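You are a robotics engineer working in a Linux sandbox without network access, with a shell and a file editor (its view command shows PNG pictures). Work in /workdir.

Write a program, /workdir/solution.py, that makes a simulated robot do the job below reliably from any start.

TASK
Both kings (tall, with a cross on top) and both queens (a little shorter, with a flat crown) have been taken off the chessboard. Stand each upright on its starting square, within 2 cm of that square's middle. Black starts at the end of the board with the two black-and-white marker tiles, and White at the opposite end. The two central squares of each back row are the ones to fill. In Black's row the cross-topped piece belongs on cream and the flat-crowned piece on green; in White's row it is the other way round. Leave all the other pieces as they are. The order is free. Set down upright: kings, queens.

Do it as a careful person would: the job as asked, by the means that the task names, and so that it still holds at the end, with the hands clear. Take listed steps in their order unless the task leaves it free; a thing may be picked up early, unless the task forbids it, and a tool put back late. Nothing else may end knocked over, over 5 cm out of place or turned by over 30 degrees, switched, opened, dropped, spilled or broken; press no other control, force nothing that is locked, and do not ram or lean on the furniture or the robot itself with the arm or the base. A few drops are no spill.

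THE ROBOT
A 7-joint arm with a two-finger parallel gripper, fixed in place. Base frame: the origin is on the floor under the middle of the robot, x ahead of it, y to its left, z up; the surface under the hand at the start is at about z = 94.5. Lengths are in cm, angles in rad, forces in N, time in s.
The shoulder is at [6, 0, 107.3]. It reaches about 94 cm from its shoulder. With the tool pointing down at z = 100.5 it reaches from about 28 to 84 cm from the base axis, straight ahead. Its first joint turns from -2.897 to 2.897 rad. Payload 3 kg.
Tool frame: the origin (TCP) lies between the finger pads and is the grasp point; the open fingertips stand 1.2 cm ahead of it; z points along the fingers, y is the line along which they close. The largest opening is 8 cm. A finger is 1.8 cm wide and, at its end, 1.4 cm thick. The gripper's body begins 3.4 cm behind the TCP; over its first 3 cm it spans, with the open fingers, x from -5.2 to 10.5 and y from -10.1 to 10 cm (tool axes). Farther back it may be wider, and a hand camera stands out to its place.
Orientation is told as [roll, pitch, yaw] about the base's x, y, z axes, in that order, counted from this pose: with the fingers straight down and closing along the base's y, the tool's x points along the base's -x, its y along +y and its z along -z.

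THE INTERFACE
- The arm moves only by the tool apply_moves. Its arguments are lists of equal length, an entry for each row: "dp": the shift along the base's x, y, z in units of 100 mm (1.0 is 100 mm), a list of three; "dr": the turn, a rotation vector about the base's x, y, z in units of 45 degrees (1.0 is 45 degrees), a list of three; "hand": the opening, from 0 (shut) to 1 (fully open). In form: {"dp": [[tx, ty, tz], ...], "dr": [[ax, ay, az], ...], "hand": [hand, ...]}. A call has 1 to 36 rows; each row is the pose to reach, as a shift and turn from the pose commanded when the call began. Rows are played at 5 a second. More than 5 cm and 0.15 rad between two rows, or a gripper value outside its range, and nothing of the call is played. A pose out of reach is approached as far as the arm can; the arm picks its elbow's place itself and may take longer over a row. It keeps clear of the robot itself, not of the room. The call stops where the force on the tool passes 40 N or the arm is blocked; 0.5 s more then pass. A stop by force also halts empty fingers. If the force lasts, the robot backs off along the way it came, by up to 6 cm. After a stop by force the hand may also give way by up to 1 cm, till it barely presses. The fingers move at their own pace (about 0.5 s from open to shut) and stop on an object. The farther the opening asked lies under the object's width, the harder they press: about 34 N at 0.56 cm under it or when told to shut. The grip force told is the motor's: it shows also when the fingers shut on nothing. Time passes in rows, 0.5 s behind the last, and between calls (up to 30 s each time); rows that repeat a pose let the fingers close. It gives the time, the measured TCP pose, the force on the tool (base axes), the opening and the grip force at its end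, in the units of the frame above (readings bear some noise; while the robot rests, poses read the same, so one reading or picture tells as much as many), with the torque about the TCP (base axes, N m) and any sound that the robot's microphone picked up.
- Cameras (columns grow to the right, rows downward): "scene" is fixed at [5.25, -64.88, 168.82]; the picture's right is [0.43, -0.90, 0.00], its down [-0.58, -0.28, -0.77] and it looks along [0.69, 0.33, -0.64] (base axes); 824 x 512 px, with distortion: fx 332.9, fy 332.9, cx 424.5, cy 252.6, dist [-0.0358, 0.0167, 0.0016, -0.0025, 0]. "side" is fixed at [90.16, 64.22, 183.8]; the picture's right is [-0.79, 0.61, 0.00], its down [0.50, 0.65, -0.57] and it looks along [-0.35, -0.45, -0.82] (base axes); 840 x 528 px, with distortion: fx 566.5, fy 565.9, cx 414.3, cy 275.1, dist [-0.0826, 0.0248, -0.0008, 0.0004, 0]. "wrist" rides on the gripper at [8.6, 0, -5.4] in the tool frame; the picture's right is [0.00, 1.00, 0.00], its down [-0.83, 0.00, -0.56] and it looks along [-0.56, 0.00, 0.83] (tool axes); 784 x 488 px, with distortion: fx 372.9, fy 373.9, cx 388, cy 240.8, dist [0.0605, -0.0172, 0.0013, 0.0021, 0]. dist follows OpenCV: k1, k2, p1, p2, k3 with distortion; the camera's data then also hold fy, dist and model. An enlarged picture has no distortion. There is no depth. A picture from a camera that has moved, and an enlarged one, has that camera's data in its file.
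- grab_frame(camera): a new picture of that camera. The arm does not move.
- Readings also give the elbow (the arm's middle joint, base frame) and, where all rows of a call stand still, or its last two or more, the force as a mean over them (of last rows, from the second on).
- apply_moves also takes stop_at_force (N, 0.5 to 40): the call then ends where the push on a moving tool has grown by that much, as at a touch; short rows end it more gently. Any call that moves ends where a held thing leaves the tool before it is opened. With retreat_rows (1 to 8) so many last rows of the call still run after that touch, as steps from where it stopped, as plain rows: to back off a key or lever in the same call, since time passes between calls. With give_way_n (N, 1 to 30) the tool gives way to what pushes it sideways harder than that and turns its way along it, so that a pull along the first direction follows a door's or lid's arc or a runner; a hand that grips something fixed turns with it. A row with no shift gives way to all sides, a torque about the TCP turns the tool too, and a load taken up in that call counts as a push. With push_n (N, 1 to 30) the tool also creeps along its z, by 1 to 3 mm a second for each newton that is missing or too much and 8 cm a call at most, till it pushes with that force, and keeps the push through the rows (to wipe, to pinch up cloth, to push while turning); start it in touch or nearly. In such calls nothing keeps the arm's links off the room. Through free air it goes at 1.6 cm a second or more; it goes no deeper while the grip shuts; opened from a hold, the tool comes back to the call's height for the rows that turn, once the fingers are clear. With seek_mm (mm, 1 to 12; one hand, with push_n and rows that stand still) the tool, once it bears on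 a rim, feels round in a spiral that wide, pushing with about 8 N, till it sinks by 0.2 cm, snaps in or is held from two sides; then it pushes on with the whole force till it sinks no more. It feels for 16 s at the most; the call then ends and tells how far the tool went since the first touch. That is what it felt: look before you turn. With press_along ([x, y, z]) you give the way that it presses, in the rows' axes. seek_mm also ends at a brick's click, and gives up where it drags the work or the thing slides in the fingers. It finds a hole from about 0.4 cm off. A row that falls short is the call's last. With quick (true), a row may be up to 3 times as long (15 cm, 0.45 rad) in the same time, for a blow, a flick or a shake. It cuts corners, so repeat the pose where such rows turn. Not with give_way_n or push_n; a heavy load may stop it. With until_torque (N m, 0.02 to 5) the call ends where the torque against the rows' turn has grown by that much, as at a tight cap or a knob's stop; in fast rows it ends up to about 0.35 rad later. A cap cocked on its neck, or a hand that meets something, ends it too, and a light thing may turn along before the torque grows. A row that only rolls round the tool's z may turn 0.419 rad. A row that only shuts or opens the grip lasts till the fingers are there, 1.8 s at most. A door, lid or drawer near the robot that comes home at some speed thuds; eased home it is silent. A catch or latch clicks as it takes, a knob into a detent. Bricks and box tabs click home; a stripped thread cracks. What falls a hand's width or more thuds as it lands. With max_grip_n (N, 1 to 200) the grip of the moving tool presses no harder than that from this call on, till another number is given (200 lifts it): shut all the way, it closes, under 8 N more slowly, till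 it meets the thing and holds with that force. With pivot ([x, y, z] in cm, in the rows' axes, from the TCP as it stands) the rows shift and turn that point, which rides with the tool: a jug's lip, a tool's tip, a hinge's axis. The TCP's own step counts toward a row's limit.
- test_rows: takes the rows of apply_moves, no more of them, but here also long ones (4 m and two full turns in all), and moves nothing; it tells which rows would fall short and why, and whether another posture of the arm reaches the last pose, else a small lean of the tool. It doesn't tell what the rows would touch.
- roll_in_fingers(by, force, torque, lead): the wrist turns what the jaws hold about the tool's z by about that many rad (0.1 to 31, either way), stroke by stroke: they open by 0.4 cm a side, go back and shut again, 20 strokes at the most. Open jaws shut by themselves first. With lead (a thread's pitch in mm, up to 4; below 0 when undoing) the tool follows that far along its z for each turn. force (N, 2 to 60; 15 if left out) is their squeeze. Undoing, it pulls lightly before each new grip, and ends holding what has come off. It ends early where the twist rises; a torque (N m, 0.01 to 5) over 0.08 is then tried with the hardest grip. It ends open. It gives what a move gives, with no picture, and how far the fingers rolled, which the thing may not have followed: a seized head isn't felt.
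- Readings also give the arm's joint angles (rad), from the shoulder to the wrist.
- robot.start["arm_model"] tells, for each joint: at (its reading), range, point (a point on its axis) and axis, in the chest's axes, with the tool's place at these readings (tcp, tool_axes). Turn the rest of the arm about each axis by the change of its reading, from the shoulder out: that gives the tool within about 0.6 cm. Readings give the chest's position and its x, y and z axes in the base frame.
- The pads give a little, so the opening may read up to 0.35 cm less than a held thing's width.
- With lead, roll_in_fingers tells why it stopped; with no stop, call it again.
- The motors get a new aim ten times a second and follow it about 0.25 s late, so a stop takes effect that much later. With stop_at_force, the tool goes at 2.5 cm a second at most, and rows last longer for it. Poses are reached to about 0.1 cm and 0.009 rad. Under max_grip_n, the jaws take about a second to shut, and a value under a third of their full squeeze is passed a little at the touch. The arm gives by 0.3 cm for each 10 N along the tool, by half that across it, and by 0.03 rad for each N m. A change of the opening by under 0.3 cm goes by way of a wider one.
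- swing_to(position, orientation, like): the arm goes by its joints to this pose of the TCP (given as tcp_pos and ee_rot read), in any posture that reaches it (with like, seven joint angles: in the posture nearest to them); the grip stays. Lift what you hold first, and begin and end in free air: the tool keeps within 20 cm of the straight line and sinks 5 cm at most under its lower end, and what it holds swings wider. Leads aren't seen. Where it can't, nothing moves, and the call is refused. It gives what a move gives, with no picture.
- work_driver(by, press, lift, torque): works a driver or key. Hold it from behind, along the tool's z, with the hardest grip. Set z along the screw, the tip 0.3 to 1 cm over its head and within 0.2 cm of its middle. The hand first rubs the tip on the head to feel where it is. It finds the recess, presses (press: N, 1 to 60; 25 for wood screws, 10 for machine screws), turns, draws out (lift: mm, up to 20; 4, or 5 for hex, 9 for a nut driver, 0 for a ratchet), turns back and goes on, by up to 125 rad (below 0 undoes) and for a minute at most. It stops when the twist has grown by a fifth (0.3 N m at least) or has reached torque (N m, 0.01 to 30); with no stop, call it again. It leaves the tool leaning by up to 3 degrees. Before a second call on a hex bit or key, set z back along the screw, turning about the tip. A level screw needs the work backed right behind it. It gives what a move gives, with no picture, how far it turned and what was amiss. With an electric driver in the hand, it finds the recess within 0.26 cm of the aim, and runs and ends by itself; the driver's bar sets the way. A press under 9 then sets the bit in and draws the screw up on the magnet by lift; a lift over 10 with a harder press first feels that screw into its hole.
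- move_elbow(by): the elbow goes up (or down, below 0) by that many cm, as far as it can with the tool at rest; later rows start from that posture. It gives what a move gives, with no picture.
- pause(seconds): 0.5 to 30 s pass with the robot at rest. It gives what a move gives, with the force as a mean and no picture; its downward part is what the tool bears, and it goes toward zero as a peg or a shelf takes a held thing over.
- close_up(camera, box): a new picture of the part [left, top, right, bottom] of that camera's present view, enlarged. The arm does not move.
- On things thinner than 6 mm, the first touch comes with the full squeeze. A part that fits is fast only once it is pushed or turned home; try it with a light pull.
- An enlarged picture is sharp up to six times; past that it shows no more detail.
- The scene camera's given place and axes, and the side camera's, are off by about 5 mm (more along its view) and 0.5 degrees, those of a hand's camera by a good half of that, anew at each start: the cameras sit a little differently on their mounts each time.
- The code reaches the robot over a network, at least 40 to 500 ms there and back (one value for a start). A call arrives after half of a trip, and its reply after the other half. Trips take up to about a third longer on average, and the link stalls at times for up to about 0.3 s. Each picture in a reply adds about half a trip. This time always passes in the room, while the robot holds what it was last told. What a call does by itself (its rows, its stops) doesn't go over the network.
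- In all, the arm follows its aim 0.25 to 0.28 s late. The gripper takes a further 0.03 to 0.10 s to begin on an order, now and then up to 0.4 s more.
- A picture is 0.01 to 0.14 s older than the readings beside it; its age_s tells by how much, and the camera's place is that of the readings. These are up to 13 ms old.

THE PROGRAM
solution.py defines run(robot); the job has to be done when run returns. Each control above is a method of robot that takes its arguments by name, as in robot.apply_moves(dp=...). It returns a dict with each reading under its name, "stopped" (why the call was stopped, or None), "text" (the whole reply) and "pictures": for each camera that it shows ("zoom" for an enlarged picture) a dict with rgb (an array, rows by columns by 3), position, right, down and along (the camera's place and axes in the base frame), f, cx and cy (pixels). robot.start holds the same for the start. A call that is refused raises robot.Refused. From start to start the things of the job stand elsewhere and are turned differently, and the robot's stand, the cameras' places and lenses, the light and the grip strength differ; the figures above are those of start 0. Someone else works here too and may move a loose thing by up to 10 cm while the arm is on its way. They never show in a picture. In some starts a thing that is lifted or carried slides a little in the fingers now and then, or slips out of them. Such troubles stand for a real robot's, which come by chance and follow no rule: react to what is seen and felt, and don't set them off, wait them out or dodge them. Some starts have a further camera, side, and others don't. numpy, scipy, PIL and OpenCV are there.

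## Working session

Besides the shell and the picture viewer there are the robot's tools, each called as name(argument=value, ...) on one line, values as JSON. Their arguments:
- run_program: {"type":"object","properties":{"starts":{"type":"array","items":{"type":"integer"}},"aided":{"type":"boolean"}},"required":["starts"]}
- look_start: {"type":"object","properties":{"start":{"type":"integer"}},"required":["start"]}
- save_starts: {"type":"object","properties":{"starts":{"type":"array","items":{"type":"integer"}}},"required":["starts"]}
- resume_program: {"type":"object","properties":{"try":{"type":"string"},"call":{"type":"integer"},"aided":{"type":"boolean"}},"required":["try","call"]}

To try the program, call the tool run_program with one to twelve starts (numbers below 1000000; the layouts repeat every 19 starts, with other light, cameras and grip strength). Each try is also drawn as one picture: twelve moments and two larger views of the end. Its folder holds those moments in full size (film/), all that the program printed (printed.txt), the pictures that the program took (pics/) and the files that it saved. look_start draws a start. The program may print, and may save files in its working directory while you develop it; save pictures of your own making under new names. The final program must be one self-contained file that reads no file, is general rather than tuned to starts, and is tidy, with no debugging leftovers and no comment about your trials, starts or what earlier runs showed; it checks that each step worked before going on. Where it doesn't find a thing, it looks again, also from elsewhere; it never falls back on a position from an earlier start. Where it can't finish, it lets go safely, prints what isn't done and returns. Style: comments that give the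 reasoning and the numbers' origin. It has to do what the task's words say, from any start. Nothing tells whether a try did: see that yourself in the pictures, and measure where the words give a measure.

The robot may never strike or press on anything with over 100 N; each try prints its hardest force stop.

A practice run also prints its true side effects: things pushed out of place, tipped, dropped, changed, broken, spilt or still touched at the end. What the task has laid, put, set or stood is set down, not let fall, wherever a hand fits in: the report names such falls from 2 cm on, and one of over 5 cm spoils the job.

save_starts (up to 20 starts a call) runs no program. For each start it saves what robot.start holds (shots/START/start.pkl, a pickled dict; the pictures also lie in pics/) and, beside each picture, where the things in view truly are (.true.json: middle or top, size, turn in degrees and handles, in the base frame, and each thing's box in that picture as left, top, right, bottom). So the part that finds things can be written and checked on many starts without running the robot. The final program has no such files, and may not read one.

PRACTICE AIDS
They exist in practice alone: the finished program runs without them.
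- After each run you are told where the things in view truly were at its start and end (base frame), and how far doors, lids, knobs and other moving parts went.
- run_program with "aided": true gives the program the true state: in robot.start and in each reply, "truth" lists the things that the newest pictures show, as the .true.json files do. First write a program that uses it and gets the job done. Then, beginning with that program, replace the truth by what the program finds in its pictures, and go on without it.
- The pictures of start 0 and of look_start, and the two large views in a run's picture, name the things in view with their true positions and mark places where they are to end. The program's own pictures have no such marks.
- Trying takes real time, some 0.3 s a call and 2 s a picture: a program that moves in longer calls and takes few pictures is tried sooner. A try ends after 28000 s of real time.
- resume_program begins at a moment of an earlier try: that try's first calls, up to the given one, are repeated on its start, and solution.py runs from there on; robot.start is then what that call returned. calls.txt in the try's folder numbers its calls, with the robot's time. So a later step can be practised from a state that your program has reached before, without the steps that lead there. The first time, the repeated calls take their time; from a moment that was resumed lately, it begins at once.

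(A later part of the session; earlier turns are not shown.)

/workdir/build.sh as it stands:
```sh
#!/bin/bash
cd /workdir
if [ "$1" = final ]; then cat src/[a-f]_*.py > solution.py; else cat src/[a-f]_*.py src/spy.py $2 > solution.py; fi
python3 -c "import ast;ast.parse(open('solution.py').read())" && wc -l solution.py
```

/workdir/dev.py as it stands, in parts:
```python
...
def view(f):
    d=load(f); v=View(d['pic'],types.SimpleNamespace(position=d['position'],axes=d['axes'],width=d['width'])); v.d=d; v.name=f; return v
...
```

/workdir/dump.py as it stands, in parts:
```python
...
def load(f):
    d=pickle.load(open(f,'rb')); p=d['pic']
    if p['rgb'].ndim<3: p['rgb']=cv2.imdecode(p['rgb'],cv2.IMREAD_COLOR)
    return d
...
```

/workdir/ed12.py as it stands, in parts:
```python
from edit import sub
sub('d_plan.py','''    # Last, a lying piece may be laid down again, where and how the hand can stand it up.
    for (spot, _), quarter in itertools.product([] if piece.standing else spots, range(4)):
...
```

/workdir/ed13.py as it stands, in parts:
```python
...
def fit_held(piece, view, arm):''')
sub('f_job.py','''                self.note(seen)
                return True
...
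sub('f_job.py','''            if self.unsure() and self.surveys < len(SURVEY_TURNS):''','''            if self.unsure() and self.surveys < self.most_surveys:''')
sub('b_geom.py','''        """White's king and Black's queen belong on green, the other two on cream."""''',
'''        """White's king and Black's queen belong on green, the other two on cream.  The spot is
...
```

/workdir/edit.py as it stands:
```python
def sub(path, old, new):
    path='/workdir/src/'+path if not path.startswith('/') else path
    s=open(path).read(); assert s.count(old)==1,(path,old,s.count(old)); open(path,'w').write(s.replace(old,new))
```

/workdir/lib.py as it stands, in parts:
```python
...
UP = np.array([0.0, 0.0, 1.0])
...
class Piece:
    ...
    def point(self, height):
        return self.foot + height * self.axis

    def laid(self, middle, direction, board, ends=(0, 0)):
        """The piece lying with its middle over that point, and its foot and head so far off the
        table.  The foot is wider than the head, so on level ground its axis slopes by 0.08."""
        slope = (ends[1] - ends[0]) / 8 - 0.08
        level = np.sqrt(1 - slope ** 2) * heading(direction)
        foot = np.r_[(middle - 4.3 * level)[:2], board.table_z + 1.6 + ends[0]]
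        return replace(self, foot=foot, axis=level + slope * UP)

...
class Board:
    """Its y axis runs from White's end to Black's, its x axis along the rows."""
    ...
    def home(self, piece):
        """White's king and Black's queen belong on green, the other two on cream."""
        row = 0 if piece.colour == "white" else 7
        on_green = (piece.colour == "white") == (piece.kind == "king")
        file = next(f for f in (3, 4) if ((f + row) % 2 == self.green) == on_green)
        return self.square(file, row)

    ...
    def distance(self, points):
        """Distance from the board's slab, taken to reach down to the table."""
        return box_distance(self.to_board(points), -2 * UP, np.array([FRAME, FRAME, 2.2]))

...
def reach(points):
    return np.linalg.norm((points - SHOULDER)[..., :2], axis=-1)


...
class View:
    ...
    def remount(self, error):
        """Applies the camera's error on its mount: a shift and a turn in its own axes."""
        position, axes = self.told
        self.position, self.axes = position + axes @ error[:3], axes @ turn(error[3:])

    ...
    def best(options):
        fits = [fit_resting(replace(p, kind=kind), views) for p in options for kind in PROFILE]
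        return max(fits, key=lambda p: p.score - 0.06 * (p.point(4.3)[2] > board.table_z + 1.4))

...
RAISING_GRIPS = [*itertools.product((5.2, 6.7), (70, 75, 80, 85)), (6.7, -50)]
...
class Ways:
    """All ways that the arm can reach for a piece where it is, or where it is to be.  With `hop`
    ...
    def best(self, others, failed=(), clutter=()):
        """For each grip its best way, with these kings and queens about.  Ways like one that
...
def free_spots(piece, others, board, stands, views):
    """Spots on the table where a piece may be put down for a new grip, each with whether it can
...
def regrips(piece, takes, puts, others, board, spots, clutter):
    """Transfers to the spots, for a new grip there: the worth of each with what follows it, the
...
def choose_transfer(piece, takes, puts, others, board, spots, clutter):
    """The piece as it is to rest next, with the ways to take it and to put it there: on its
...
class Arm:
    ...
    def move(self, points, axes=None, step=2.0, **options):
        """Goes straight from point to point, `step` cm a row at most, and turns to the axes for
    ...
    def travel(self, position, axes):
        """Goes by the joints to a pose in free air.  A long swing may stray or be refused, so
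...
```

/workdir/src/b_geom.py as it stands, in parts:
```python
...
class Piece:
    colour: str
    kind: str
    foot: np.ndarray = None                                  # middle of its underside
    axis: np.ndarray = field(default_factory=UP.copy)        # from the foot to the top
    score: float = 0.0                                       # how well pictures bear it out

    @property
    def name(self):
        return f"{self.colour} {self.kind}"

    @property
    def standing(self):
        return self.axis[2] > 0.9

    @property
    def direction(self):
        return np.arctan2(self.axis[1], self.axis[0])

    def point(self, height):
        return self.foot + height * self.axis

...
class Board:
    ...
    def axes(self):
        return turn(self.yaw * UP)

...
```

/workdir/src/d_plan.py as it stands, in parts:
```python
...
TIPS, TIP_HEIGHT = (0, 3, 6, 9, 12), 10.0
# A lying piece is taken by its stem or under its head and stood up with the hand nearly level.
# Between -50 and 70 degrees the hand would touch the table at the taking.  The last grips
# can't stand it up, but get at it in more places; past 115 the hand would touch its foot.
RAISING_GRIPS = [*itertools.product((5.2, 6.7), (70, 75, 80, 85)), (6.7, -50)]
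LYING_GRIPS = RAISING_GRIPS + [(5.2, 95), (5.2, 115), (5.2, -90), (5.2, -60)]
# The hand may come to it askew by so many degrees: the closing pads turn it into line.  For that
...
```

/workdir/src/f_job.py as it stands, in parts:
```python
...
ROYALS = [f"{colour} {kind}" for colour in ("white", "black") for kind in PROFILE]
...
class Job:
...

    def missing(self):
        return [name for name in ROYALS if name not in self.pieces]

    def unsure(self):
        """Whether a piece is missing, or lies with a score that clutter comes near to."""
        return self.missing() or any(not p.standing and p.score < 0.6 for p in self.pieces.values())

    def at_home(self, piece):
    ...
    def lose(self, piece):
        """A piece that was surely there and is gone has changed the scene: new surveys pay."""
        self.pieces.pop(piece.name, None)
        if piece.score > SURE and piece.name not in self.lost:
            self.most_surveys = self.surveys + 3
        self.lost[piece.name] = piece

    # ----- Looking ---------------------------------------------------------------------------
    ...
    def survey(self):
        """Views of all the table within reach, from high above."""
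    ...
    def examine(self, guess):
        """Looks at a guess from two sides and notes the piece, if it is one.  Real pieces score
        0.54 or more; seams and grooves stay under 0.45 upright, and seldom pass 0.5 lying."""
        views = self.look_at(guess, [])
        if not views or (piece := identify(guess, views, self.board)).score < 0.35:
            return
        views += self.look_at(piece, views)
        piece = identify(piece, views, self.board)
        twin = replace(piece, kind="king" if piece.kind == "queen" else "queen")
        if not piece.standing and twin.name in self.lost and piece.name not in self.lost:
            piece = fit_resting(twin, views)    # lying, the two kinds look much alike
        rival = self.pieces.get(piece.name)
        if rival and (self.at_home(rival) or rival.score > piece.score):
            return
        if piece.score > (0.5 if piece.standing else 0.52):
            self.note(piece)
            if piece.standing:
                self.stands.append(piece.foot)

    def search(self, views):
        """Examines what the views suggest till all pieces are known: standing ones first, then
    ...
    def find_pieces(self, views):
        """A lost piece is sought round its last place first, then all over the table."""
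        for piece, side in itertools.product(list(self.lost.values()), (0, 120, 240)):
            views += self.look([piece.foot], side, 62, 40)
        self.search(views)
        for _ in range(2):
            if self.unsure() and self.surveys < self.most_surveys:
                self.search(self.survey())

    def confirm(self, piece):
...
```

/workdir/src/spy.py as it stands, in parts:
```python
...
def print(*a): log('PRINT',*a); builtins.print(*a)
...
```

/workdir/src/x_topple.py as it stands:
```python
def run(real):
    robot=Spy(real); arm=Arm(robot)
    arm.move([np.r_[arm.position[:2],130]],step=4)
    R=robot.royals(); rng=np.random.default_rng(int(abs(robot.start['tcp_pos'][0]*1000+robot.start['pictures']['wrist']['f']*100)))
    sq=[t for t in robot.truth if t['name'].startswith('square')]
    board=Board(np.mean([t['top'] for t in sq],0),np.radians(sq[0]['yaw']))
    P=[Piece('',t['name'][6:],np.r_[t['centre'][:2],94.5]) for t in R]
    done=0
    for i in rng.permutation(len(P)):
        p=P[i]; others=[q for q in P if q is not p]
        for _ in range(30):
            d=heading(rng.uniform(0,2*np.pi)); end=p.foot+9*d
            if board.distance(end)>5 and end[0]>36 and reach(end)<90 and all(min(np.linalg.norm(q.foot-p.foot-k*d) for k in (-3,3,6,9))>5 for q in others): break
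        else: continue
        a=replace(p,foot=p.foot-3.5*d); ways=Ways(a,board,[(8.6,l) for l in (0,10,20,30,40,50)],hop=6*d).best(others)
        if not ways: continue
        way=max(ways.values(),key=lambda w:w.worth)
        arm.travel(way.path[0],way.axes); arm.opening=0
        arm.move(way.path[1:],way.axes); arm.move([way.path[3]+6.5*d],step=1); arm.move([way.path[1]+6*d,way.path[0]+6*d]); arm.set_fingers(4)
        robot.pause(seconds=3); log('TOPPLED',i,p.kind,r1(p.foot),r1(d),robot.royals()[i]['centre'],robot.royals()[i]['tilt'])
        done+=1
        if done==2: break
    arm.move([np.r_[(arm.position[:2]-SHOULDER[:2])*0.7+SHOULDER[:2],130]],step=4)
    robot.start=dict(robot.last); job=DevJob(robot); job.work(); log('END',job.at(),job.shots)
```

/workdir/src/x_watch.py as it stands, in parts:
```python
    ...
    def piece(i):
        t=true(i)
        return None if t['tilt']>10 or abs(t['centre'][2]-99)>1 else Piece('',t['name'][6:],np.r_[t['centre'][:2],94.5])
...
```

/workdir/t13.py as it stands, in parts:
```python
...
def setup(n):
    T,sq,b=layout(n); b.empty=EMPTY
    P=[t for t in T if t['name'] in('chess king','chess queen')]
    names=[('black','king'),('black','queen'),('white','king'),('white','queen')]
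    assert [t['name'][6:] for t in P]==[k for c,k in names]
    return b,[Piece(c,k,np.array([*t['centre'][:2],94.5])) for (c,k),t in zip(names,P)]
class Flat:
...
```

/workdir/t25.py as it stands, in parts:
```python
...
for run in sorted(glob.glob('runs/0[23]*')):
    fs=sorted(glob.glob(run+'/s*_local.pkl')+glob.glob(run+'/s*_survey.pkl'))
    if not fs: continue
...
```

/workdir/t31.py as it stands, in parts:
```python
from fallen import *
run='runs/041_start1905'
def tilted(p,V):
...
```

```bash
cd /workdir && cat > ed14.py <<'EOF'
from edit import sub
sub('f_job.py','''        """Whether a piece is missing, or lies with a score that clutter comes near to."""
        return self.missing() or any(not p.standing and p.score < 0.6 for p in self.pieces.values())
''','''        return len(self.pieces) < len(ROYALS) or any(p.doubtful for p in self.pieces.values())
''')
sub('f_job.py','''    def missing(self):
        return [name for name in ROYALS if name not in self.pieces]

''','')
sub('f_job.py','''        """A piece that was surely there and is gone has changed the scene: new surveys pay."""
        self.pieces.pop(piece.name, None)
        if piece.score > SURE and piece.name not in self.lost:
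            self.most_surveys = self.surveys + 3
        self.lost[piece.name] = piece
''','''        self.pieces.pop(piece.name, None)
        self.lost[piece.name] = piece
        if not piece.doubtful:      # then it has gone somewhere else, and new surveys may show it
            self.most_surveys = self.surveys + 3
''')
sub('f_job.py','''        for _ in range(2):
            if self.unsure() and self.surveys < self.most_surveys:
                self.search(self.survey())
''','''        while self.unsure() and self.surveys < self.most_surveys:
            self.search(self.survey())
''')
sub('f_job.py','''        0.54 or more; seams and grooves stay under 0.45 upright, and seldom pass 0.5 lying."""''',
'''        0.54 or more.  Seams and grooves stay under 0.45 upright; lying they may get to 0.56 in
        one view, but seldom pass 0.5 in two."""''')
sub('f_job.py','''        if piece.score > (0.5 if piece.standing else 0.52):''','''        if piece.score > (0.5 if piece.standing else 0.52 if len(views) > 1 else 0.6):''')
sub('b_geom.py','''    @property
    def direction(self):''','''    @property
    def doubtful(self):
        """Whether it lies, with a score that clutter comes near to."""
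        return not self.standing and self.score < 0.6

    @property
    def direction(self):''')
EOF
python3 ed14.py; grep -n "missing" src/*.py; ls t2*.py; sed -n 1,40p t26.py; sed -n 1,40p t13.py
```

```text
src/x_trial.py:19:        if len(robot.royals())<4: log('royals missing'); return
src/x_trial1.py:18:        if len(robot.royals())<4: log('royals missing'); return
t2.py
t20.py
t21.py
t22.py
t23.py
t24.py
t25.py
t26.py
t27.py
t28.py
t29.py
from fallen import *
D=pickle.load(open('fallen.pkl','rb'))
def cases():
    for run,n,c,sets in(('runs/037_start1902',2,[80.4,16.5,96.9],[(197,201),(257,281),(322,345)]),('runs/037_start1905',5,[57.2,-38.2,97.3],[(170,174),(198,222),(270,293)])):
        for s in sets:
            V=pics(run,*s); [v.remount(D[n][1]) for v in V]; yield run[5:]+str(s),V,Board(**D[n][0]),[np.array(c)]
    for run in ('026_start34','028_start14','028_start15','028_start16','028_start5','029_start17','029_start16','030_start3'):
        fs=sorted(glob.glob(f'runs/{run}/s*.pkl')); groups=[]
        for tag,g in itertools.groupby(fs,key=lambda f:f.split('_')[-1]):
            g=list(g)
            if tag in('survey.pkl','local.pkl'):
                d=load(g[-1]); C=[np.array(t['centre']) for t in d['truth'] if t['name'] in('chess king','chess queen') and t['tilt']>45]
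                if C: groups.append((g[:12],C))
        last=load(fs[-1])
        for g,C in groups[:1]+groups[1:][-1:]:
            V=[view(f) for f in g]; [v.remount(last['mount']) for v in V]; yield run+g[0][-16:-4],V,Board(**last['board']),C
heights = np.linspace(0.1, 8.3, 42)
radii = np.mean([np.interp(heights, *profile.T) for profile in PROFILE.values()], 0)
end = np.linspace(-1.4, 1.4, 15)
sides = [np.c_[heights, radii], np.c_[heights, -radii], np.c_[0 * end, end]]
shape = np.vstack(sides) - (4.3, 0)
tangents = np.vstack([np.gradient(side, axis=0) for side in sides])
step,half=0.15,34
def patterns():
    for angle in np.radians(np.arange(0,360,5)):
        spin = turn(angle * UP)[:2, :2]
        pattern = np.zeros((2 * half + 1, 2 * half + 1, 2), np.float32)
        columns, rows = np.rint(shape @ spin.T / step).astype(int).T + half
        pattern[rows, columns] = doubled(tangents @ spin.T) / len(shape)
        yield pattern
P=list(patterns())
def score(edges):
    best=np.zeros(edges.shape[:2],np.float32)
    for p in P: best=np.maximum(best,sum(cv2.filter2D(edges[..., k], -1, p[..., k]) for k in (0, 1)))
    return best
def rank(S,points,board,C):
    S=S*(board.distance(points)>0)*(reach(points)<100); out={}
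    S=S[::1,::1].copy(); yy,xx=np.ogrid[:S.shape[0],:S.shape[1]]
    for k in range(40):
        at=np.unravel_index(S.argmax(),S.shape)
from layouts import *
ROWS='xxx..x.x xxx..xxx .....xx. ...xx... ..x..... ...x.... xx..xxxx xxx..xxx'.split()
EMPTY=frozenset((f,r) for r in range(8) for f in range(8) if ROWS[r][f]=='.')
def setup(n):
    T,sq,b=layout(n); b.empty=EMPTY
    P=[t for t in T if t['name'] in('chess king','chess queen')]
    names=[('black','king'),('black','queen'),('white','king'),('white','queen')]
    assert [t['name'][6:] for t in P]==[k for c,k in names]
    return b,[Piece(c,k,np.array([*t['centre'][:2],94.5])) for (c,k),t in zip(names,P)]
class Flat:
    edges=None
    def sample(s,im,p): return np.zeros(p.shape[:-1]+(2,)),np.ones(p.shape[:-1],bool)
if __name__=='__main__':
  for n in map(int,sys.argv[1:]):
    b,pieces=setup(n); stands=[p.foot for p in pieces]; t0=time.time(); out=[]
    tg={p:Ways(replace(p,foot=b.home(p)),b) for p in pieces}
    for it in range(9):
        todo=[p for p in pieces if np.linalg.norm(p.foot-b.home(p))>1]
        if not todo: break
        src={p:Ways(p,b) for p in todo}
        p=choose_order(src,tg,pieces,b)[0]; others=[o for o in pieces if o is not p]
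        plan=choose_transfer(p,src[p].best(others),tg[p].best(others),others,b,*free_spots(p,others,b,stands,[Flat()]))
        if not plan: out.append('NO PLAN '+p.name); break
        g,take,put=plan; t=g.foot
        out.append(f"{p.colour[0]}{p.kind[0].upper()} {reach(p.foot):.0f}>{reach(t):.0f}{'' if t[2]>96 else 's' if put else 'hop%.0f'%np.linalg.norm(t-p.foot)} h{take.grip[0]} l{take.grip[1]:.0f}{' T%.0f,%.0f,x%.0f'%tuple(np.degrees(np.r_[np.arccos(-put.axes[[1,3],2,2]),np.arcsin(put.axes[1,2,0])])) if put and take.grip[1]==0 and put.axes[1,2,2]>-0.9999 else ''} {take.worth:.1f}/{(put or take).worth:.1f}")
        p.foot=t
    print(n,f'{time.time()-t0:.0f}s',' | '.join(out))
```

```bash
cd /workdir && cat > t32.py <<'EOF'
from t13 import *
import lib
mode=sys.argv[1]
if mode=='no':
    lib.RAISING_GRIPS.remove((6.7,-50))
for n in map(int,sys.argv[2:]):
    b,pieces=setup(n); stands=[p.foot for p in pieces]; rng=np.random.default_rng(n)
    for trial in range(3):
        p=pieces[0]; others=[replace(q,foot=b.home(q)) for q in pieces[1:]]
        while True:
            m=p.foot+(b.home(p)-p.foot)*rng.uniform(0,0.6)+np.r_[rng.normal(0,8,2),0]
            if b.distance(m*[1,1,0]+[0,0,94.5])>6 and 30<reach(m)<85: break
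        p=p.laid(m,rng.uniform(0,6.28),b); out=[]; t0=time.time()
        tg=Ways(replace(p,foot=b.home(p),axis=UP),b).best(others)
        for it in range(4):
            if p.standing: break
            plan=choose_transfer(p,Ways(p,b).best(others),tg,others,b,*free_spots(p,others,b,stands,[Flat()]))
            if not plan: out.append('NO PLAN'); break
            g,take,put=plan
            out.append(f"{reach(p.point(4)):.0f}>{reach(g.foot):.0f}{'up' if g.standing else 'laid'} {take.grip[0]},{take.grip[1]:.0f} {take.worth:.1f}/{put.worth:.1f}")
            p=g
        print(n,trial,f'{time.time()-t0:.0f}s',' | '.join(out),flush=True)
EOF
(timeout 560 python3 t32.py yes 0 2 3 5 7 9 11 13 15 17 > /tmp/y.txt &  sleep 3; timeout 560 python3 t32.py no 0 2 3 5 7 9 11 13 15 17 > /tmp/n.txt; wait); paste -d'\n' /tmp/y.txt /tmp/n.txt | awk '{print (NR%2?"Y ":"  N ") $0}'
```

```text
Y 0 0 7s 55>52up 6.7,70 0.9/0.8
  N 0 0 6s 55>52up 6.7,70 0.9/0.8
Y 0 1 6s 55>48up 6.7,70 0.9/0.8
  N 0 1 6s 55>48up 6.7,70 0.9/0.8
Y 0 2 10s 40>44up 6.7,70 0.9/0.9
  N 0 2 10s 40>44up 6.7,70 0.9/0.9
Y 2 0 11s 82>36laid 5.2,115 0.5/1.1 | 36>44up 6.7,70 0.9/0.8
  N 2 0 11s 82>36laid 5.2,115 0.5/1.1 | 36>44up 6.7,70 0.9/0.8
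Y 2 1 6s 76>72up 6.7,70 0.9/0.8
  N 2 1 6s 76>72up 6.7,70 0.9/0.8
Y 2 2 6s 82>56up 6.7,70 0.9/0.8
  N 2 2 6s 82>56up 6.7,70 0.9/0.8
Y 3 0 6s 48>44up 6.7,70 0.9/0.9
  N 3 0 6s 48>44up 6.7,70 0.9/0.9
Y 3 1 7s 69>64up 6.7,80 0.8/0.7
  N 3 1 6s 69>64up 6.7,80 0.8/0.7
Y 3 2 7s 60>56up 6.7,70 0.9/0.8
  N 3 2 7s 60>56up 6.7,70 0.9/0.8
Y 5 0 7s 85>56up 6.7,80 0.3/0.7
  N 5 0 7s 85>56up 6.7,80 0.3/0.7
Y 5 1 10s 72>64laid 5.2,95 1.0/1.3 | 68>68up 5.2,80 0.2/-0.2
  N 5 1 9s 72>64laid 5.2,95 1.0/1.3 | 68>68up 5.2,80 0.2/-0.2
Y 5 2 7s 75>72up 6.7,70 0.9/0.9
  N 5 2 6s 75>72up 6.7,70 0.9/0.9
Y 7 0 1s NO PLAN
  N 7 0 1s NO PLAN
Y 7 1 10s 76>72laid 5.2,115 1.0/1.0 | 72>68up 6.7,70 0.8/0.9
  N 7 1 10s 76>72laid 5.2,115 1.0/1.0 | 72>68up 6.7,70 0.8/0.9
Y 7 2 6s 85>72up 6.7,70 0.9/0.9
  N 7 2 6s 85>72up 6.7,70 0.9/0.9
Y 9 0 7s 67>64up 6.7,70 0.9/0.8
  N 9 0 6s 67>64up 6.7,70 0.9/0.8
Y 9 1 9s 75>72laid 5.2,-90 1.0/1.5 | 72>72up 5.2,70 0.8/0.8
  N 9 1 11s 75>72laid 5.2,-90 1.0/1.5 | 72>72up 5.2,70 0.8/0.8
Y 9 2 9s 81>72laid 5.2,115 1.0/1.0 | 72>68up 6.7,70 0.8/0.8
  N 9 2 9s 81>72laid 5.2,115 1.0/1.0 | 72>68up 6.7,70 0.8/0.8
Y 11 0 4s 69>60laid 5.2,-90 1.5/1.5 | 64>44up 6.7,85 1.4/0.7
  N 11 0 4s 69>60laid 5.2,-90 1.5/1.5 | 64>44up 6.7,85 1.4/0.7
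Y 11 1 3s 77>44up 6.7,70 0.8/0.9
  N 11 1 3s 77>44up 6.7,70 0.8/0.9
Y 11 2 3s 61>44up 6.7,80 0.8/0.7
  N 11 2 3s 61>44up 6.7,80 0.8/0.7
Y 13 0 5s 85>72laid 5.2,115 0.2/1.0 | 72>64laid 5.2,-90 1.5/1.5 | 68>48up 5.2,80 0.2/-0.2
  N 13 0 5s 85>72laid 5.2,115 0.2/1.0 | 72>64laid 5.2,-90 1.5/1.5 | 68>48up 5.2,80 0.2/-0.2
Y 13 1 5s 82>72laid 5.2,75 0.3/1.0 | 72>48up 6.7,70 0.8/0.9
  N 13 1 4s 82>72laid 5.2,75 0.3/1.0 | 72>48up 6.7,70 0.8/0.9
Y 13 2 5s 81>72laid 5.2,115 1.0/1.0 | 72>48up 6.7,70 0.8/0.9
  N 13 2 4s 81>72laid 5.2,115 1.0/1.0 | 72>48up 6.7,70 0.8/0.9
Y 15 0 6s 72>68up 6.7,70 0.9/0.9
  N 15 0 5s 72>68up 6.7,70 0.9/0.9
Y 15 1 6s 55>60up 6.7,70 0.9/0.9
  N 15 1 6s 55>60up 6.7,70 0.9/0.9
Y 15 2 9s 73>68laid 5.2,95 1.0/1.5 | 68>64up 6.7,75 1.0/0.8
  N 15 2 8s 73>68laid 5.2,95 1.0/1.5 | 68>64up 6.7,75 1.0/0.8
Y 17 0 6s 62>60up 6.7,70 0.9/0.8
  N 17 0 6s 62>60up 6.7,70 0.9/0.8
Y 17 1 9s 80>72laid 5.2,115 0.9/1.0 | 72>68up 6.7,70 0.8/0.9
  N 17 1 8s 80>72laid 5.2,115 0.9/1.0 | 72>68up 6.7,70 0.8/0.9
Y 17 2 9s 79>72laid 5.2,115 1.0/1.0 | 72>68up 6.7,70 0.8/0.8
  N 17 2 8s 79>72laid 5.2,115 1.0/1.0 | 72>68up 6.7,70 0.8/0.8
```

```bash
cd /workdir && ls runs/041_start1905/*survey.pkl | tail -14 | tr '\n' ' ' && cat > t33.py <<'EOF'
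from t13 import *
import lib
run='runs/041_start1905'
fs=sorted(glob.glob(run+'/s*_survey.pkl'))
for grp in (fs[:12],fs[-12:]):
  S=[view(f) for f in grp]; last=load(fs[-1]); [v.remount(last['mount']) for v in S]; b=Board(**last['board'])
  for stands in ([(30,-30,94.5),(25,-35,94.5),(63,-60,94.5),(68.8,-54.2,94.5)],):
    stands=[np.array(s) for s in stands]
    others=[replace(q,foot=b.home(q)) for q in (Piece('white','king'),Piece('white','queen'),Piece('black','queen'))]
    p=Piece('black','king').laid(np.array([24.6,-31,0]),np.arctan2(0.6,0.8),b)
    tg=Ways(replace(p,foot=b.home(p),axis=UP),b).best(others); takes=Ways(p,b).best(others)
    print({k:round(w.worth,1) for k,w in takes.items()}.values(),[tuple(map(float,k)) for k in takes])
    spots,cl=free_spots(p,others,b,stands,S); print(len(cl),[s[0][:2].round() for s in spots])
    for o in regrips(p,takes,tg,others,b,spots,cl):
        if o[2]: print(round(o[0],2),o[1].foot,o[1].standing,o[2].grip[0],o[2].grip[1],round(o[2].worth,1),round(o[3].worth,1))
EOF
python3 t33.py
```

```text
runs/041_start1905/s251_survey.pkl runs/041_start1905/s252_survey.pkl runs/041_start1905/s267_survey.pkl runs/041_start1905/s268_survey.pkl runs/041_start1905/s269_survey.pkl runs/041_start1905/s270_survey.pkl runs/041_start1905/s271_survey.pkl runs/041_start1905/s272_survey.pkl runs/041_start1905/s273_survey.pkl runs/041_start1905/s274_survey.pkl runs/041_start1905/s275_survey.pkl runs/041_start1905/s276_survey.pkl runs/041_start1905/s277_survey.pkl runs/041_start1905/s278_survey.pkl dict_values([np.float64(1.5), np.float64(1.5), np.float64(1.3), np.float64(1.3), np.float64(1.2), np.float64(1.2), np.float64(1.0), np.float64(0.7), np.float64(0.6), np.float64(0.6), np.float64(0.6), np.float64(0.4)]) [(5.2, -90.0), (5.2, 95.0), (5.2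, 85.0), (6.7, 85.0), (5.2, 80.0), (6.7, 80.0), (5.2, 115.0), (5.2, -60.0), (6.7, -50.0), (5.2, 75.0), (6.7, 75.0), (6.7, 70.0)]
170 [array([ 30., -32.]), array([ 32., -36.]), array([ 31., -26.]), array([ 34., -39.]), array([ 36., -42.]), array([ 41., -43.]), array([ 43., -47.]), array([ 49., -48.]), array([ 51., -51.]), array([ 56., -52.])]
-0.1 [ 29.9  -32.07  94.48] True 6.7 -50.0 0.6 0.3
-0.1 [ 31.97 -35.52  94.48] True 6.7 75.0 0.6 0.7
-0.1 [ 30.87 -26.03  94.48] True 6.7 -50.0 0.6 0.3
-0.1 [ 34.04 -38.96  94.48] True 6.7 80.0 1.2 0.7
-0.1 [ 36.1  -42.4   94.48] True 6.7 80.0 1.2 0.7
-0.1 [ 41.35 -43.43  94.48] True 6.7 80.0 1.2 0.7
-0.1 [ 43.44 -46.89  94.48] True 6.7 80.0 1.2 0.7
-0.1 [ 48.58 -47.78  94.48] True 6.7 80.0 1.2 0.7
-0.1 [ 50.68 -51.26  94.48] True 6.7 80.0 1.2 0.7
-0.1 [ 55.74 -52.06  94.48] True 6.7 -50.0 0.6 0.3
dict_values([np.float64(1.5), np.float64(1.5), np.float64(1.3), np.float64(1.3), np.float64(1.2), np.float64(1.2), np.float64(1.0), np.float64(0.7), np.float64(0.6), np.float64(0.6), np.float64(0.6), np.float64(0.4)]) [(5.2, -90.0), (5.2, 95.0), (5.2, 85.0), (6.7, 85.0), (5.2, 80.0), (6.7, 80.0), (5.2, 115.0), (5.2, -60.0), (6.7, -50.0), (5.2, 75.0), (6.7, 75.0), (6.7, 70.0)]
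151 [array([ 30., -32.]), array([ 32., -36.]), array([ 31., -26.]), array([ 34., -39.]), array([ 36., -42.]), array([ 41., -43.]), array([ 43., -47.]), array([ 49., -48.]), array([ 51., -51.]), array([ 56., -52.])]
-0.1 [ 29.9  -32.07  94.48] True 6.7 -50.0 0.6 0.3
-0.1 [ 31.97 -35.52  94.48] True 6.7 80.0 1.2 0.7
-0.1 [ 30.87 -26.03  94.48] True 6.7 -50.0 0.6 0.3
-0.1 [ 34.04 -38.96  94.48] True 6.7 80.0 1.2 0.7
-0.1 [ 36.1  -42.4   94.48] True 6.7 80.0 1.2 0.7
-0.1 [ 41.35 -43.43  94.48] True 6.7 80.0 1.2 0.7
-0.1 [ 43.44 -46.89  94.48] True 6.7 80.0 1.2 0.7
-0.1 [ 48.58 -47.78  94.48] True 6.7 80.0 1.2 0.7
-0.1 [ 50.68 -51.26  94.48] True 6.7 80.0 1.2 0.7
-0.1 [ 55.74 -52.06  94.48] True 6.7 75.0 0.6 0.7
```

```bash
cd /workdir && cat > ed15.py <<'EOF'
from edit import sub
sub('d_plan.py','''# A lying piece is taken by its stem or under its head and stood up with the hand nearly level.
# Between -50 and 70 degrees the hand would touch the table at the taking.  The last grips
# can't stand it up, but get at it in more places; past 115 the hand would touch its foot.
RAISING_GRIPS = [*itertools.product((5.2, 6.7), (70, 75, 80, 85)), (6.7, -50)]
''','''# A lying piece is taken by its stem or under its head and stood up with the hand nearly level.
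# Between -60 and 70 degrees the hand would touch the table at the taking.  The last grips
# can't stand it up, but get at it in more places; past 115 the hand would touch its foot.
RAISING_GRIPS = list(itertools.product((5.2, 6.7), (70, 75, 80, 85)))
''')
EOF
python3 ed15.py
python3 - <<'EOF'
import re
s=open('/workdir/src/x_topple.py').read()
s=s.replace("arm.travel(way.path[0],way.axes)","arm.travel(way.path[0],way.axes[0])").replace("arm.move(way.path[1:],way.axes)","arm.move(way.path[1:],way.axes[1:])")
open('/workdir/src/x_topple.py','w').write(s)
EOF
./build.sh dev src/x_topple.py
```

```text
1606 solution.py
```

run_program(starts=[2,5,9,14], aided=true)

```text
start 2: the program ran to its end; ended at 563 s after 226 calls; force stops 0; side effects: none; picture: runs/043_start2/film.png
truly, at the start (base frame, cm): chess king middle [99.6, 3.6, 99.3], turned -89.0 degrees; square e8 top [49.3, 42.8, 98.1], turned 1.0 degrees; chess queen middle [92.5, 4.5, 98.8], turned -35.0 degrees; square d8 top [45.4, 42.7, 98.1], turned 1.0 degrees; chess king middle [59.0, -21.8, 99.3], turned -81.0 degrees; square e1 top [49.8, 15.3, 98.1], turned 1.0 degrees; chess queen middle [61.6, -16.1, 98.8], turned -173.0 degrees; square d1 top [45.9, 15.2, 98.1], turned 1.0 degrees; chess pawn middle [34.0, 19.1, 101.1], turned -74.0 degrees; chess rook middle [34.1, 15.0, 101.7], turned -118.0 degrees; chess knight middle [37.8, 15.2, 101.9], turned 150.0 degrees; chess pawn middle [38.1, 19.0, 101.1], turned -176.0 degrees; chess pawn middle [41.9, 19.1, 101.1], turned -2.0 degrees; chess bishop middle [42.1, 15.2, 102.0], turned -179.0 degrees; chess pawn middle [41.7, 31.0, 101.1], turned -27.0 degrees; chess pawn middle [45.8, 27.1, 101.1], turned -26.0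 degrees
truly, at the end (base frame, cm): chess king middle [49.3, 42.6, 102.9], turned -10.0 degrees; square e8 top [49.3, 42.8, 98.1], turned 1.0 degrees; chess queen middle [45.6, 42.5, 102.4], turned -111.0 degrees; square d8 top [45.4, 42.7, 98.1], turned 1.0 degrees; chess king middle [49.6, 15.5, 102.9], turned -99.0 degrees; square e1 top [49.8, 15.3, 98.1], turned 1.0 degrees; chess queen middle [45.6, 15.6, 102.4], turned -95.0 degrees; square d1 top [45.9, 15.2, 98.1], turned 1.0 degrees; chess knight middle [37.8, 42.4, 101.9], turned -50.0 degrees; chess pawn middle [37.9, 38.6, 101.1], turned -156.0 degrees; chess pawn middle [41.7, 31.0, 101.1], turned -27.0 degrees; chess pawn middle [33.7, 38.5, 101.1], turned -16.0 degrees; chess rook middle [33.5, 42.5, 101.7], turned 90.0 degrees; chess bishop middle [41.5, 42.7, 102.0], turned -37.0 degrees; chess pawn middle [45.6, 34.9, 101.1], turned -158.0 degrees; chess pawn middle [45.8, 27.1, 101.1], turned -26.0 degrees
truly, parts that move: top drawer slides from 0 (shut) to 300 (open) mm: 0 at the start, 0 to 0 on the way, 0 at the end; clock lever turns from -4 (shut) to 4 (open) degrees: -3.5 at the start, -3.5 to -3.5 on the way, -3.5 at the end; clock start key slides from 0 (shut) to 2 (open) mm: -0 at the start, -0 to -0 on the way, -0 at the end; clock reset key slides from 0 (shut) to 2 (open) mm: -0 at the start, -0 to -0 on the way, -0 at the end; middle drawer slides from 0 (shut) to 300 (open) mm: 0 at the start, 0 to 0 on the way, 0 at the end

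start 5: the program ran to its end; ended at 993 s after 367 calls; force stops 0; side effects: none; picture: runs/043_start5/film.png
truly, at the start (base frame, cm): chess king middle [57.1, -63.8, 99.3], turned 147.0 degrees; square e8 top [81.5, -14.0, 98.1], turned -44.0 degrees; chess queen middle [68.7, -54.3, 98.8], turned 59.0 degrees; square d8 top [78.7, -11.3, 98.1], turned -44.0 degrees; chess king middle [24.2, -36.9, 99.3], turned -65.0 degrees; square e1 top [62.4, -33.7, 98.1], turned -44.0 degrees; chess queen middle [29.8, -28.9, 98.8], turned -137.0 degrees; square d1 top [59.6, -31.0, 98.1], turned -44.0 degrees; chess rook middle [51.2, -22.9, 101.7], turned -163.0 degrees; chess pawn middle [53.9, -19.9, 101.1], turned -119.0 degrees; chess knight middle [53.8, -25.3, 101.9], turned 105.0 degrees; chess pawn middle [56.8, -22.8, 101.1], turned 139.0 degrees; chess bishop middle [56.9, -28.3, 102.0], turned 136.0 degrees; chess pawn middle [59.6, -25.5, 101.1], turned -47.0 degrees; chess pawn middle [67.8, -16.9, 101.1], turned -72.0 degrees; chess pawn middle [67.9, -22.6, 101.1], turned -71.0 degrees
truly, at the end (base frame, cm): chess king middle [81.4, -14.3, 102.9], turned -166.0 degrees; square e8 top [81.5, -14.0, 98.1], turned -44.0 degrees; chess queen middle [78.7, -11.4, 102.4], turned -27.0 degrees; square d8 top [78.7, -11.3, 98.1], turned -44.0 degrees; chess king middle [62.5, -33.6, 102.9], turned -92.0 degrees; square e1 top [62.4, -33.7, 98.1], turned -44.0 degrees; chess queen middle [59.7, -30.7, 102.4], turned 168.0 degrees; square d1 top [59.6, -31.0, 98.1], turned -44.0 degrees; chess knight middle [73.1, -6.0, 101.9], turned -95.0 degrees; chess pawn middle [70.5, -8.8, 101.1], turned 159.0 degrees; chess bishop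 middle [75.9, -8.5, 102.0], turned -82.0 degrees; chess pawn middle [67.8, -16.9, 101.1], turned -72.0 degrees; chess pawn middle [73.3, -16.8, 101.1], turned 157.0 degrees; chess rook middle [70.2, -2.9, 101.7], turned 45.0 degrees; chess pawn middle [67.5, -5.9, 101.1], turned -61.0 degrees; chess pawn middle [78.7, -16.8, 101.1], turned -132.0 degrees
truly, parts that move: clock lever turns from -4 (shut) to 4 (open) degrees: -3.5 at the start, -3.5 to -3.5 on the way, -3.5 at the end; top drawer slides from 0 (shut) to 300 (open) mm: 0 at the start, 0 to 0 on the way, 0 at the end; pendant start key slides from 0 (shut) to 1 (open) mm: -0 at the start, -0 to -0 on the way, -0 at the end; emergency stop button slides from 0 (shut) to 6 (open) mm: 0 at the start, 0 to 0 on the way, 0 at the end; clock start key slides from 0 (shut) to 2 (open) mm: -0 at the start, -0 to -0 on the way, -0 at the end; clock reset key slides from 0 (shut) to 2 (open) mm: -0 at the start, -0 to -0 on the way, -0 at the end
Setback: a move ended early (stopped in row 9: the held thing left the tool; the commanded pose is now the measured one).
Setback: a move ended early (stopped in row 9: the held thing left the tool; the commanded pose is now the measured one).
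Setback: a move ended early (stopped in row 1: the held thing left the tool; the commanded pose is now the measured one).
Setback: a move ended early (stopped in row 9: the held thing left the tool; the commanded pose is now the measured one).
Setback: a move ended early (stopped in row 14: the held thing left the tool; the commanded pose is now the measured one).
Setback: a move ended early (stopped in row 15: the held thing left the tool; the commanded pose is now the measured one).

start 9: the program ran to its end; ended at 721 s after 288 calls; force stops 0; side effects: none; picture: runs/043_start9/film.png
truly, at the start (base frame, cm): chess king middle [91.1, -9.4, 99.3], turned -177.0 degrees; square e8 top [52.8, 42.8, 98.1], turned 1.0 degrees; chess queen middle [52.4, -6.7, 98.8], turned 157.0 degrees; square d8 top [48.9, 42.7, 98.1], turned 1.0 degrees; chess king middle [55.7, 2.8, 99.3], turned 95.0 degrees; square e1 top [53.3, 15.3, 98.1], turned 1.0 degrees; chess queen middle [59.2, -2.8, 98.8], turned -66.0 degrees; square d1 top [49.4, 15.2, 98.1], turned 1.0 degrees; chess knight middle [57.2, 23.3, 101.9], turned 60.0 degrees; chess pawn middle [49.3, 27.1, 101.1], turned -26.0 degrees; chess pawn middle [53.2, 27.0, 101.1], turned 58.0 degrees; chess bishop middle [45.6, 15.2, 102.0], turned -179.0 degrees; chess pawn middle [45.4, 19.1, 101.1], turned -2.0 degrees; chess knight middle [41.3, 15.2, 101.9], turned 150.0 degrees; chess bishop middle [57.2, 15.4, 102.0], turned 81.0 degrees; chess pawn middle [57.3, 19.3, 101.1], turned -169.0 degrees
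truly, at the end (base frame, cm): chess king middle [52.9, 42.5, 102.9], turned -173.0 degrees; square e8 top [52.8, 42.8, 98.1], turned 1.0 degrees; chess queen middle [49.1, 42.3, 102.4], turned -74.0 degrees; square d8 top [48.9, 42.7, 98.1], turned 1.0 degrees; chess king middle [53.3, 15.4, 102.9], turned -100.0 degrees; square e1 top [53.3, 15.3, 98.1], turned 1.0 degrees; chess queen middle [49.4, 15.4, 102.4], turned -122.0 degrees; square d1 top [49.4, 15.2, 98.1], turned 1.0 degrees; chess knight middle [41.3, 15.2, 101.9], turned 150.0 degrees; chess bishop middle [45.6, 15.2, 102.0], turned -179.0 degrees; chess rook middle [37.6, 15.0, 101.7], turned -118.0 degrees; chess pawn middle [41.6, 19.0, 101.1], turned -176.0 degrees; chess pawn middle [45.4, 19.1, 101.1], turned -2.0 degrees; chess pawn middle [37.5, 19.1, 101.1], turned -74.0 degrees; chess bishop middle [57.2, 15.4, 102.0], turned 81.0 degrees; chess pawn middle [57.3, 19.3, 101.1], turned -169.0 degrees
truly, parts that move: clock start key slides from 0 (shut) to 2 (open) mm: -0 at the start, -0 to -0 on the way, -0 at the end; clock lever turns from -4 (shut) to 4 (open) degrees: -3.5 at the start, -3.5 to -3.5 on the way, -3.5 at the end; clock reset key slides from 0 (shut) to 2 (open) mm: -0 at the start, -0 to -0 on the way, -0 at the end; top drawer slides from 0 (shut) to 300 (open) mm: 0 at the start, 0 to 0 on the way, 0 at the end
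Setback: a move ended early (stopped in row 16: the held thing left the tool; the commanded pose is now the measured one).
Setback: the white king slipped out.

start 14: the program ran to its end; ended at 793 s after 308 calls; force stops 0; side effects: none; picture: runs/043_start14/film.png
truly, at the start (base frame, cm): chess king middle [82.4, -1.1, 99.3], turned 97.0 degrees; square e8 top [55.0, 42.8, 98.1], turned 1.0 degrees; chess queen middle [91.3, 2.1, 98.8], turned -173.0 degrees; square d8 top [51.1, 42.7, 98.1], turned 1.0 degrees; chess king middle [65.9, -19.9, 99.3], turned 12.0 degrees; square e1 top [55.5, 15.3, 98.1], turned 1.0 degrees; chess queen middle [39.8, -12.8, 98.8], turned 90.0 degrees; square d1 top [51.6, 15.2, 98.1], turned 1.0 degrees; chess pawn middle [39.4, 38.5, 101.1], turned -16.0 degrees; chess rook middle [39.2, 42.5, 101.7], turned 90.0 degrees; chess pawn middle [39.7, 19.1, 101.1], turned -74.0 degrees; chess rook middle [39.8, 15.0, 101.7], turned -118.0 degrees; chess pawn middle [43.6, 38.6, 101.1], turned -156.0 degrees; chess knight middle [43.5, 42.4, 101.9], turned -50.0 degrees; chess pawn middle [43.8, 19.0, 101.1], turned -176.0 degrees; chess pawn middle [47.4, 31.0, 101.1], turned -27.0 degrees
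truly, at the end (base frame, cm): chess king middle [55.0, 42.6, 102.9], turned 30.0 degrees; square e8 top [55.0, 42.8, 98.1], turned 1.0 degrees; chess queen middle [51.4, 42.6, 102.4], turned 73.0 degrees; square d8 top [51.1, 42.7, 98.1], turned 1.0 degrees; chess king middle [55.4, 15.3, 102.9], turned 3.0 degrees; square e1 top [55.5, 15.3, 98.1], turned 1.0 degrees; chess queen middle [51.5, 14.9, 102.5], turned 81.0 degrees; square d1 top [51.6, 15.2, 98.1], turned 1.0 degrees; chess knight middle [43.5, 42.4, 101.9], turned -50.0 degrees; chess pawn middle [43.6, 38.6, 101.1], turned -156.0 degrees; chess pawn middle [39.4, 38.5, 101.1], turned -16.0 degrees; chess pawn middle [47.4, 31.0, 101.1], turned -27.0 degrees; chess rook middle [39.2, 42.5, 101.7], turned 90.0 degrees; chess bishop middle [47.2, 42.7, 102.0], turned -37.0 degrees; chess pawn middle [51.3, 34.9, 101.1], turned -158.0 degrees; chess pawn middle [51.5, 27.1, 101.1], turned -26.0 degrees
truly, parts that move: clock lever turns from -4 (shut) to 4 (open) degrees: -3.5 at the start, -3.5 to -3.5 on the way, -3.5 at the end; top drawer slides from 0 (shut) to 300 (open) mm: 0 at the start, 0 to 0 on the way, 0 at the end; emergency stop button slides from 0 (shut) to 6 (open) mm: 0 at the start, 0 to 0 on the way, 0 at the end; clock start key slides from 0 (shut) to 2 (open) mm: -0 at the start, -0 to -0 on the way, -0 at the end; clock reset key slides from 0 (shut) to 2 (open) mm: -0 at the start, -0 to -0 on the way, -0 at the end
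Setback: a swing ended early (the held thing left the tool; the commanded pose is now the measured one).
Setback: a move ended early (stopped in row 8: the held thing left the tool; the commanded pose is now the measured one).
Setback: the hand didn't get to the black queen (stopped in row 7: the force on the tool changed by as much as was asked; the commanded pose now lies on the row's line, as far along as the tool got).
Setback: a swing ended early (the held thing left the tool; the commanded pose is now the measured one).
```

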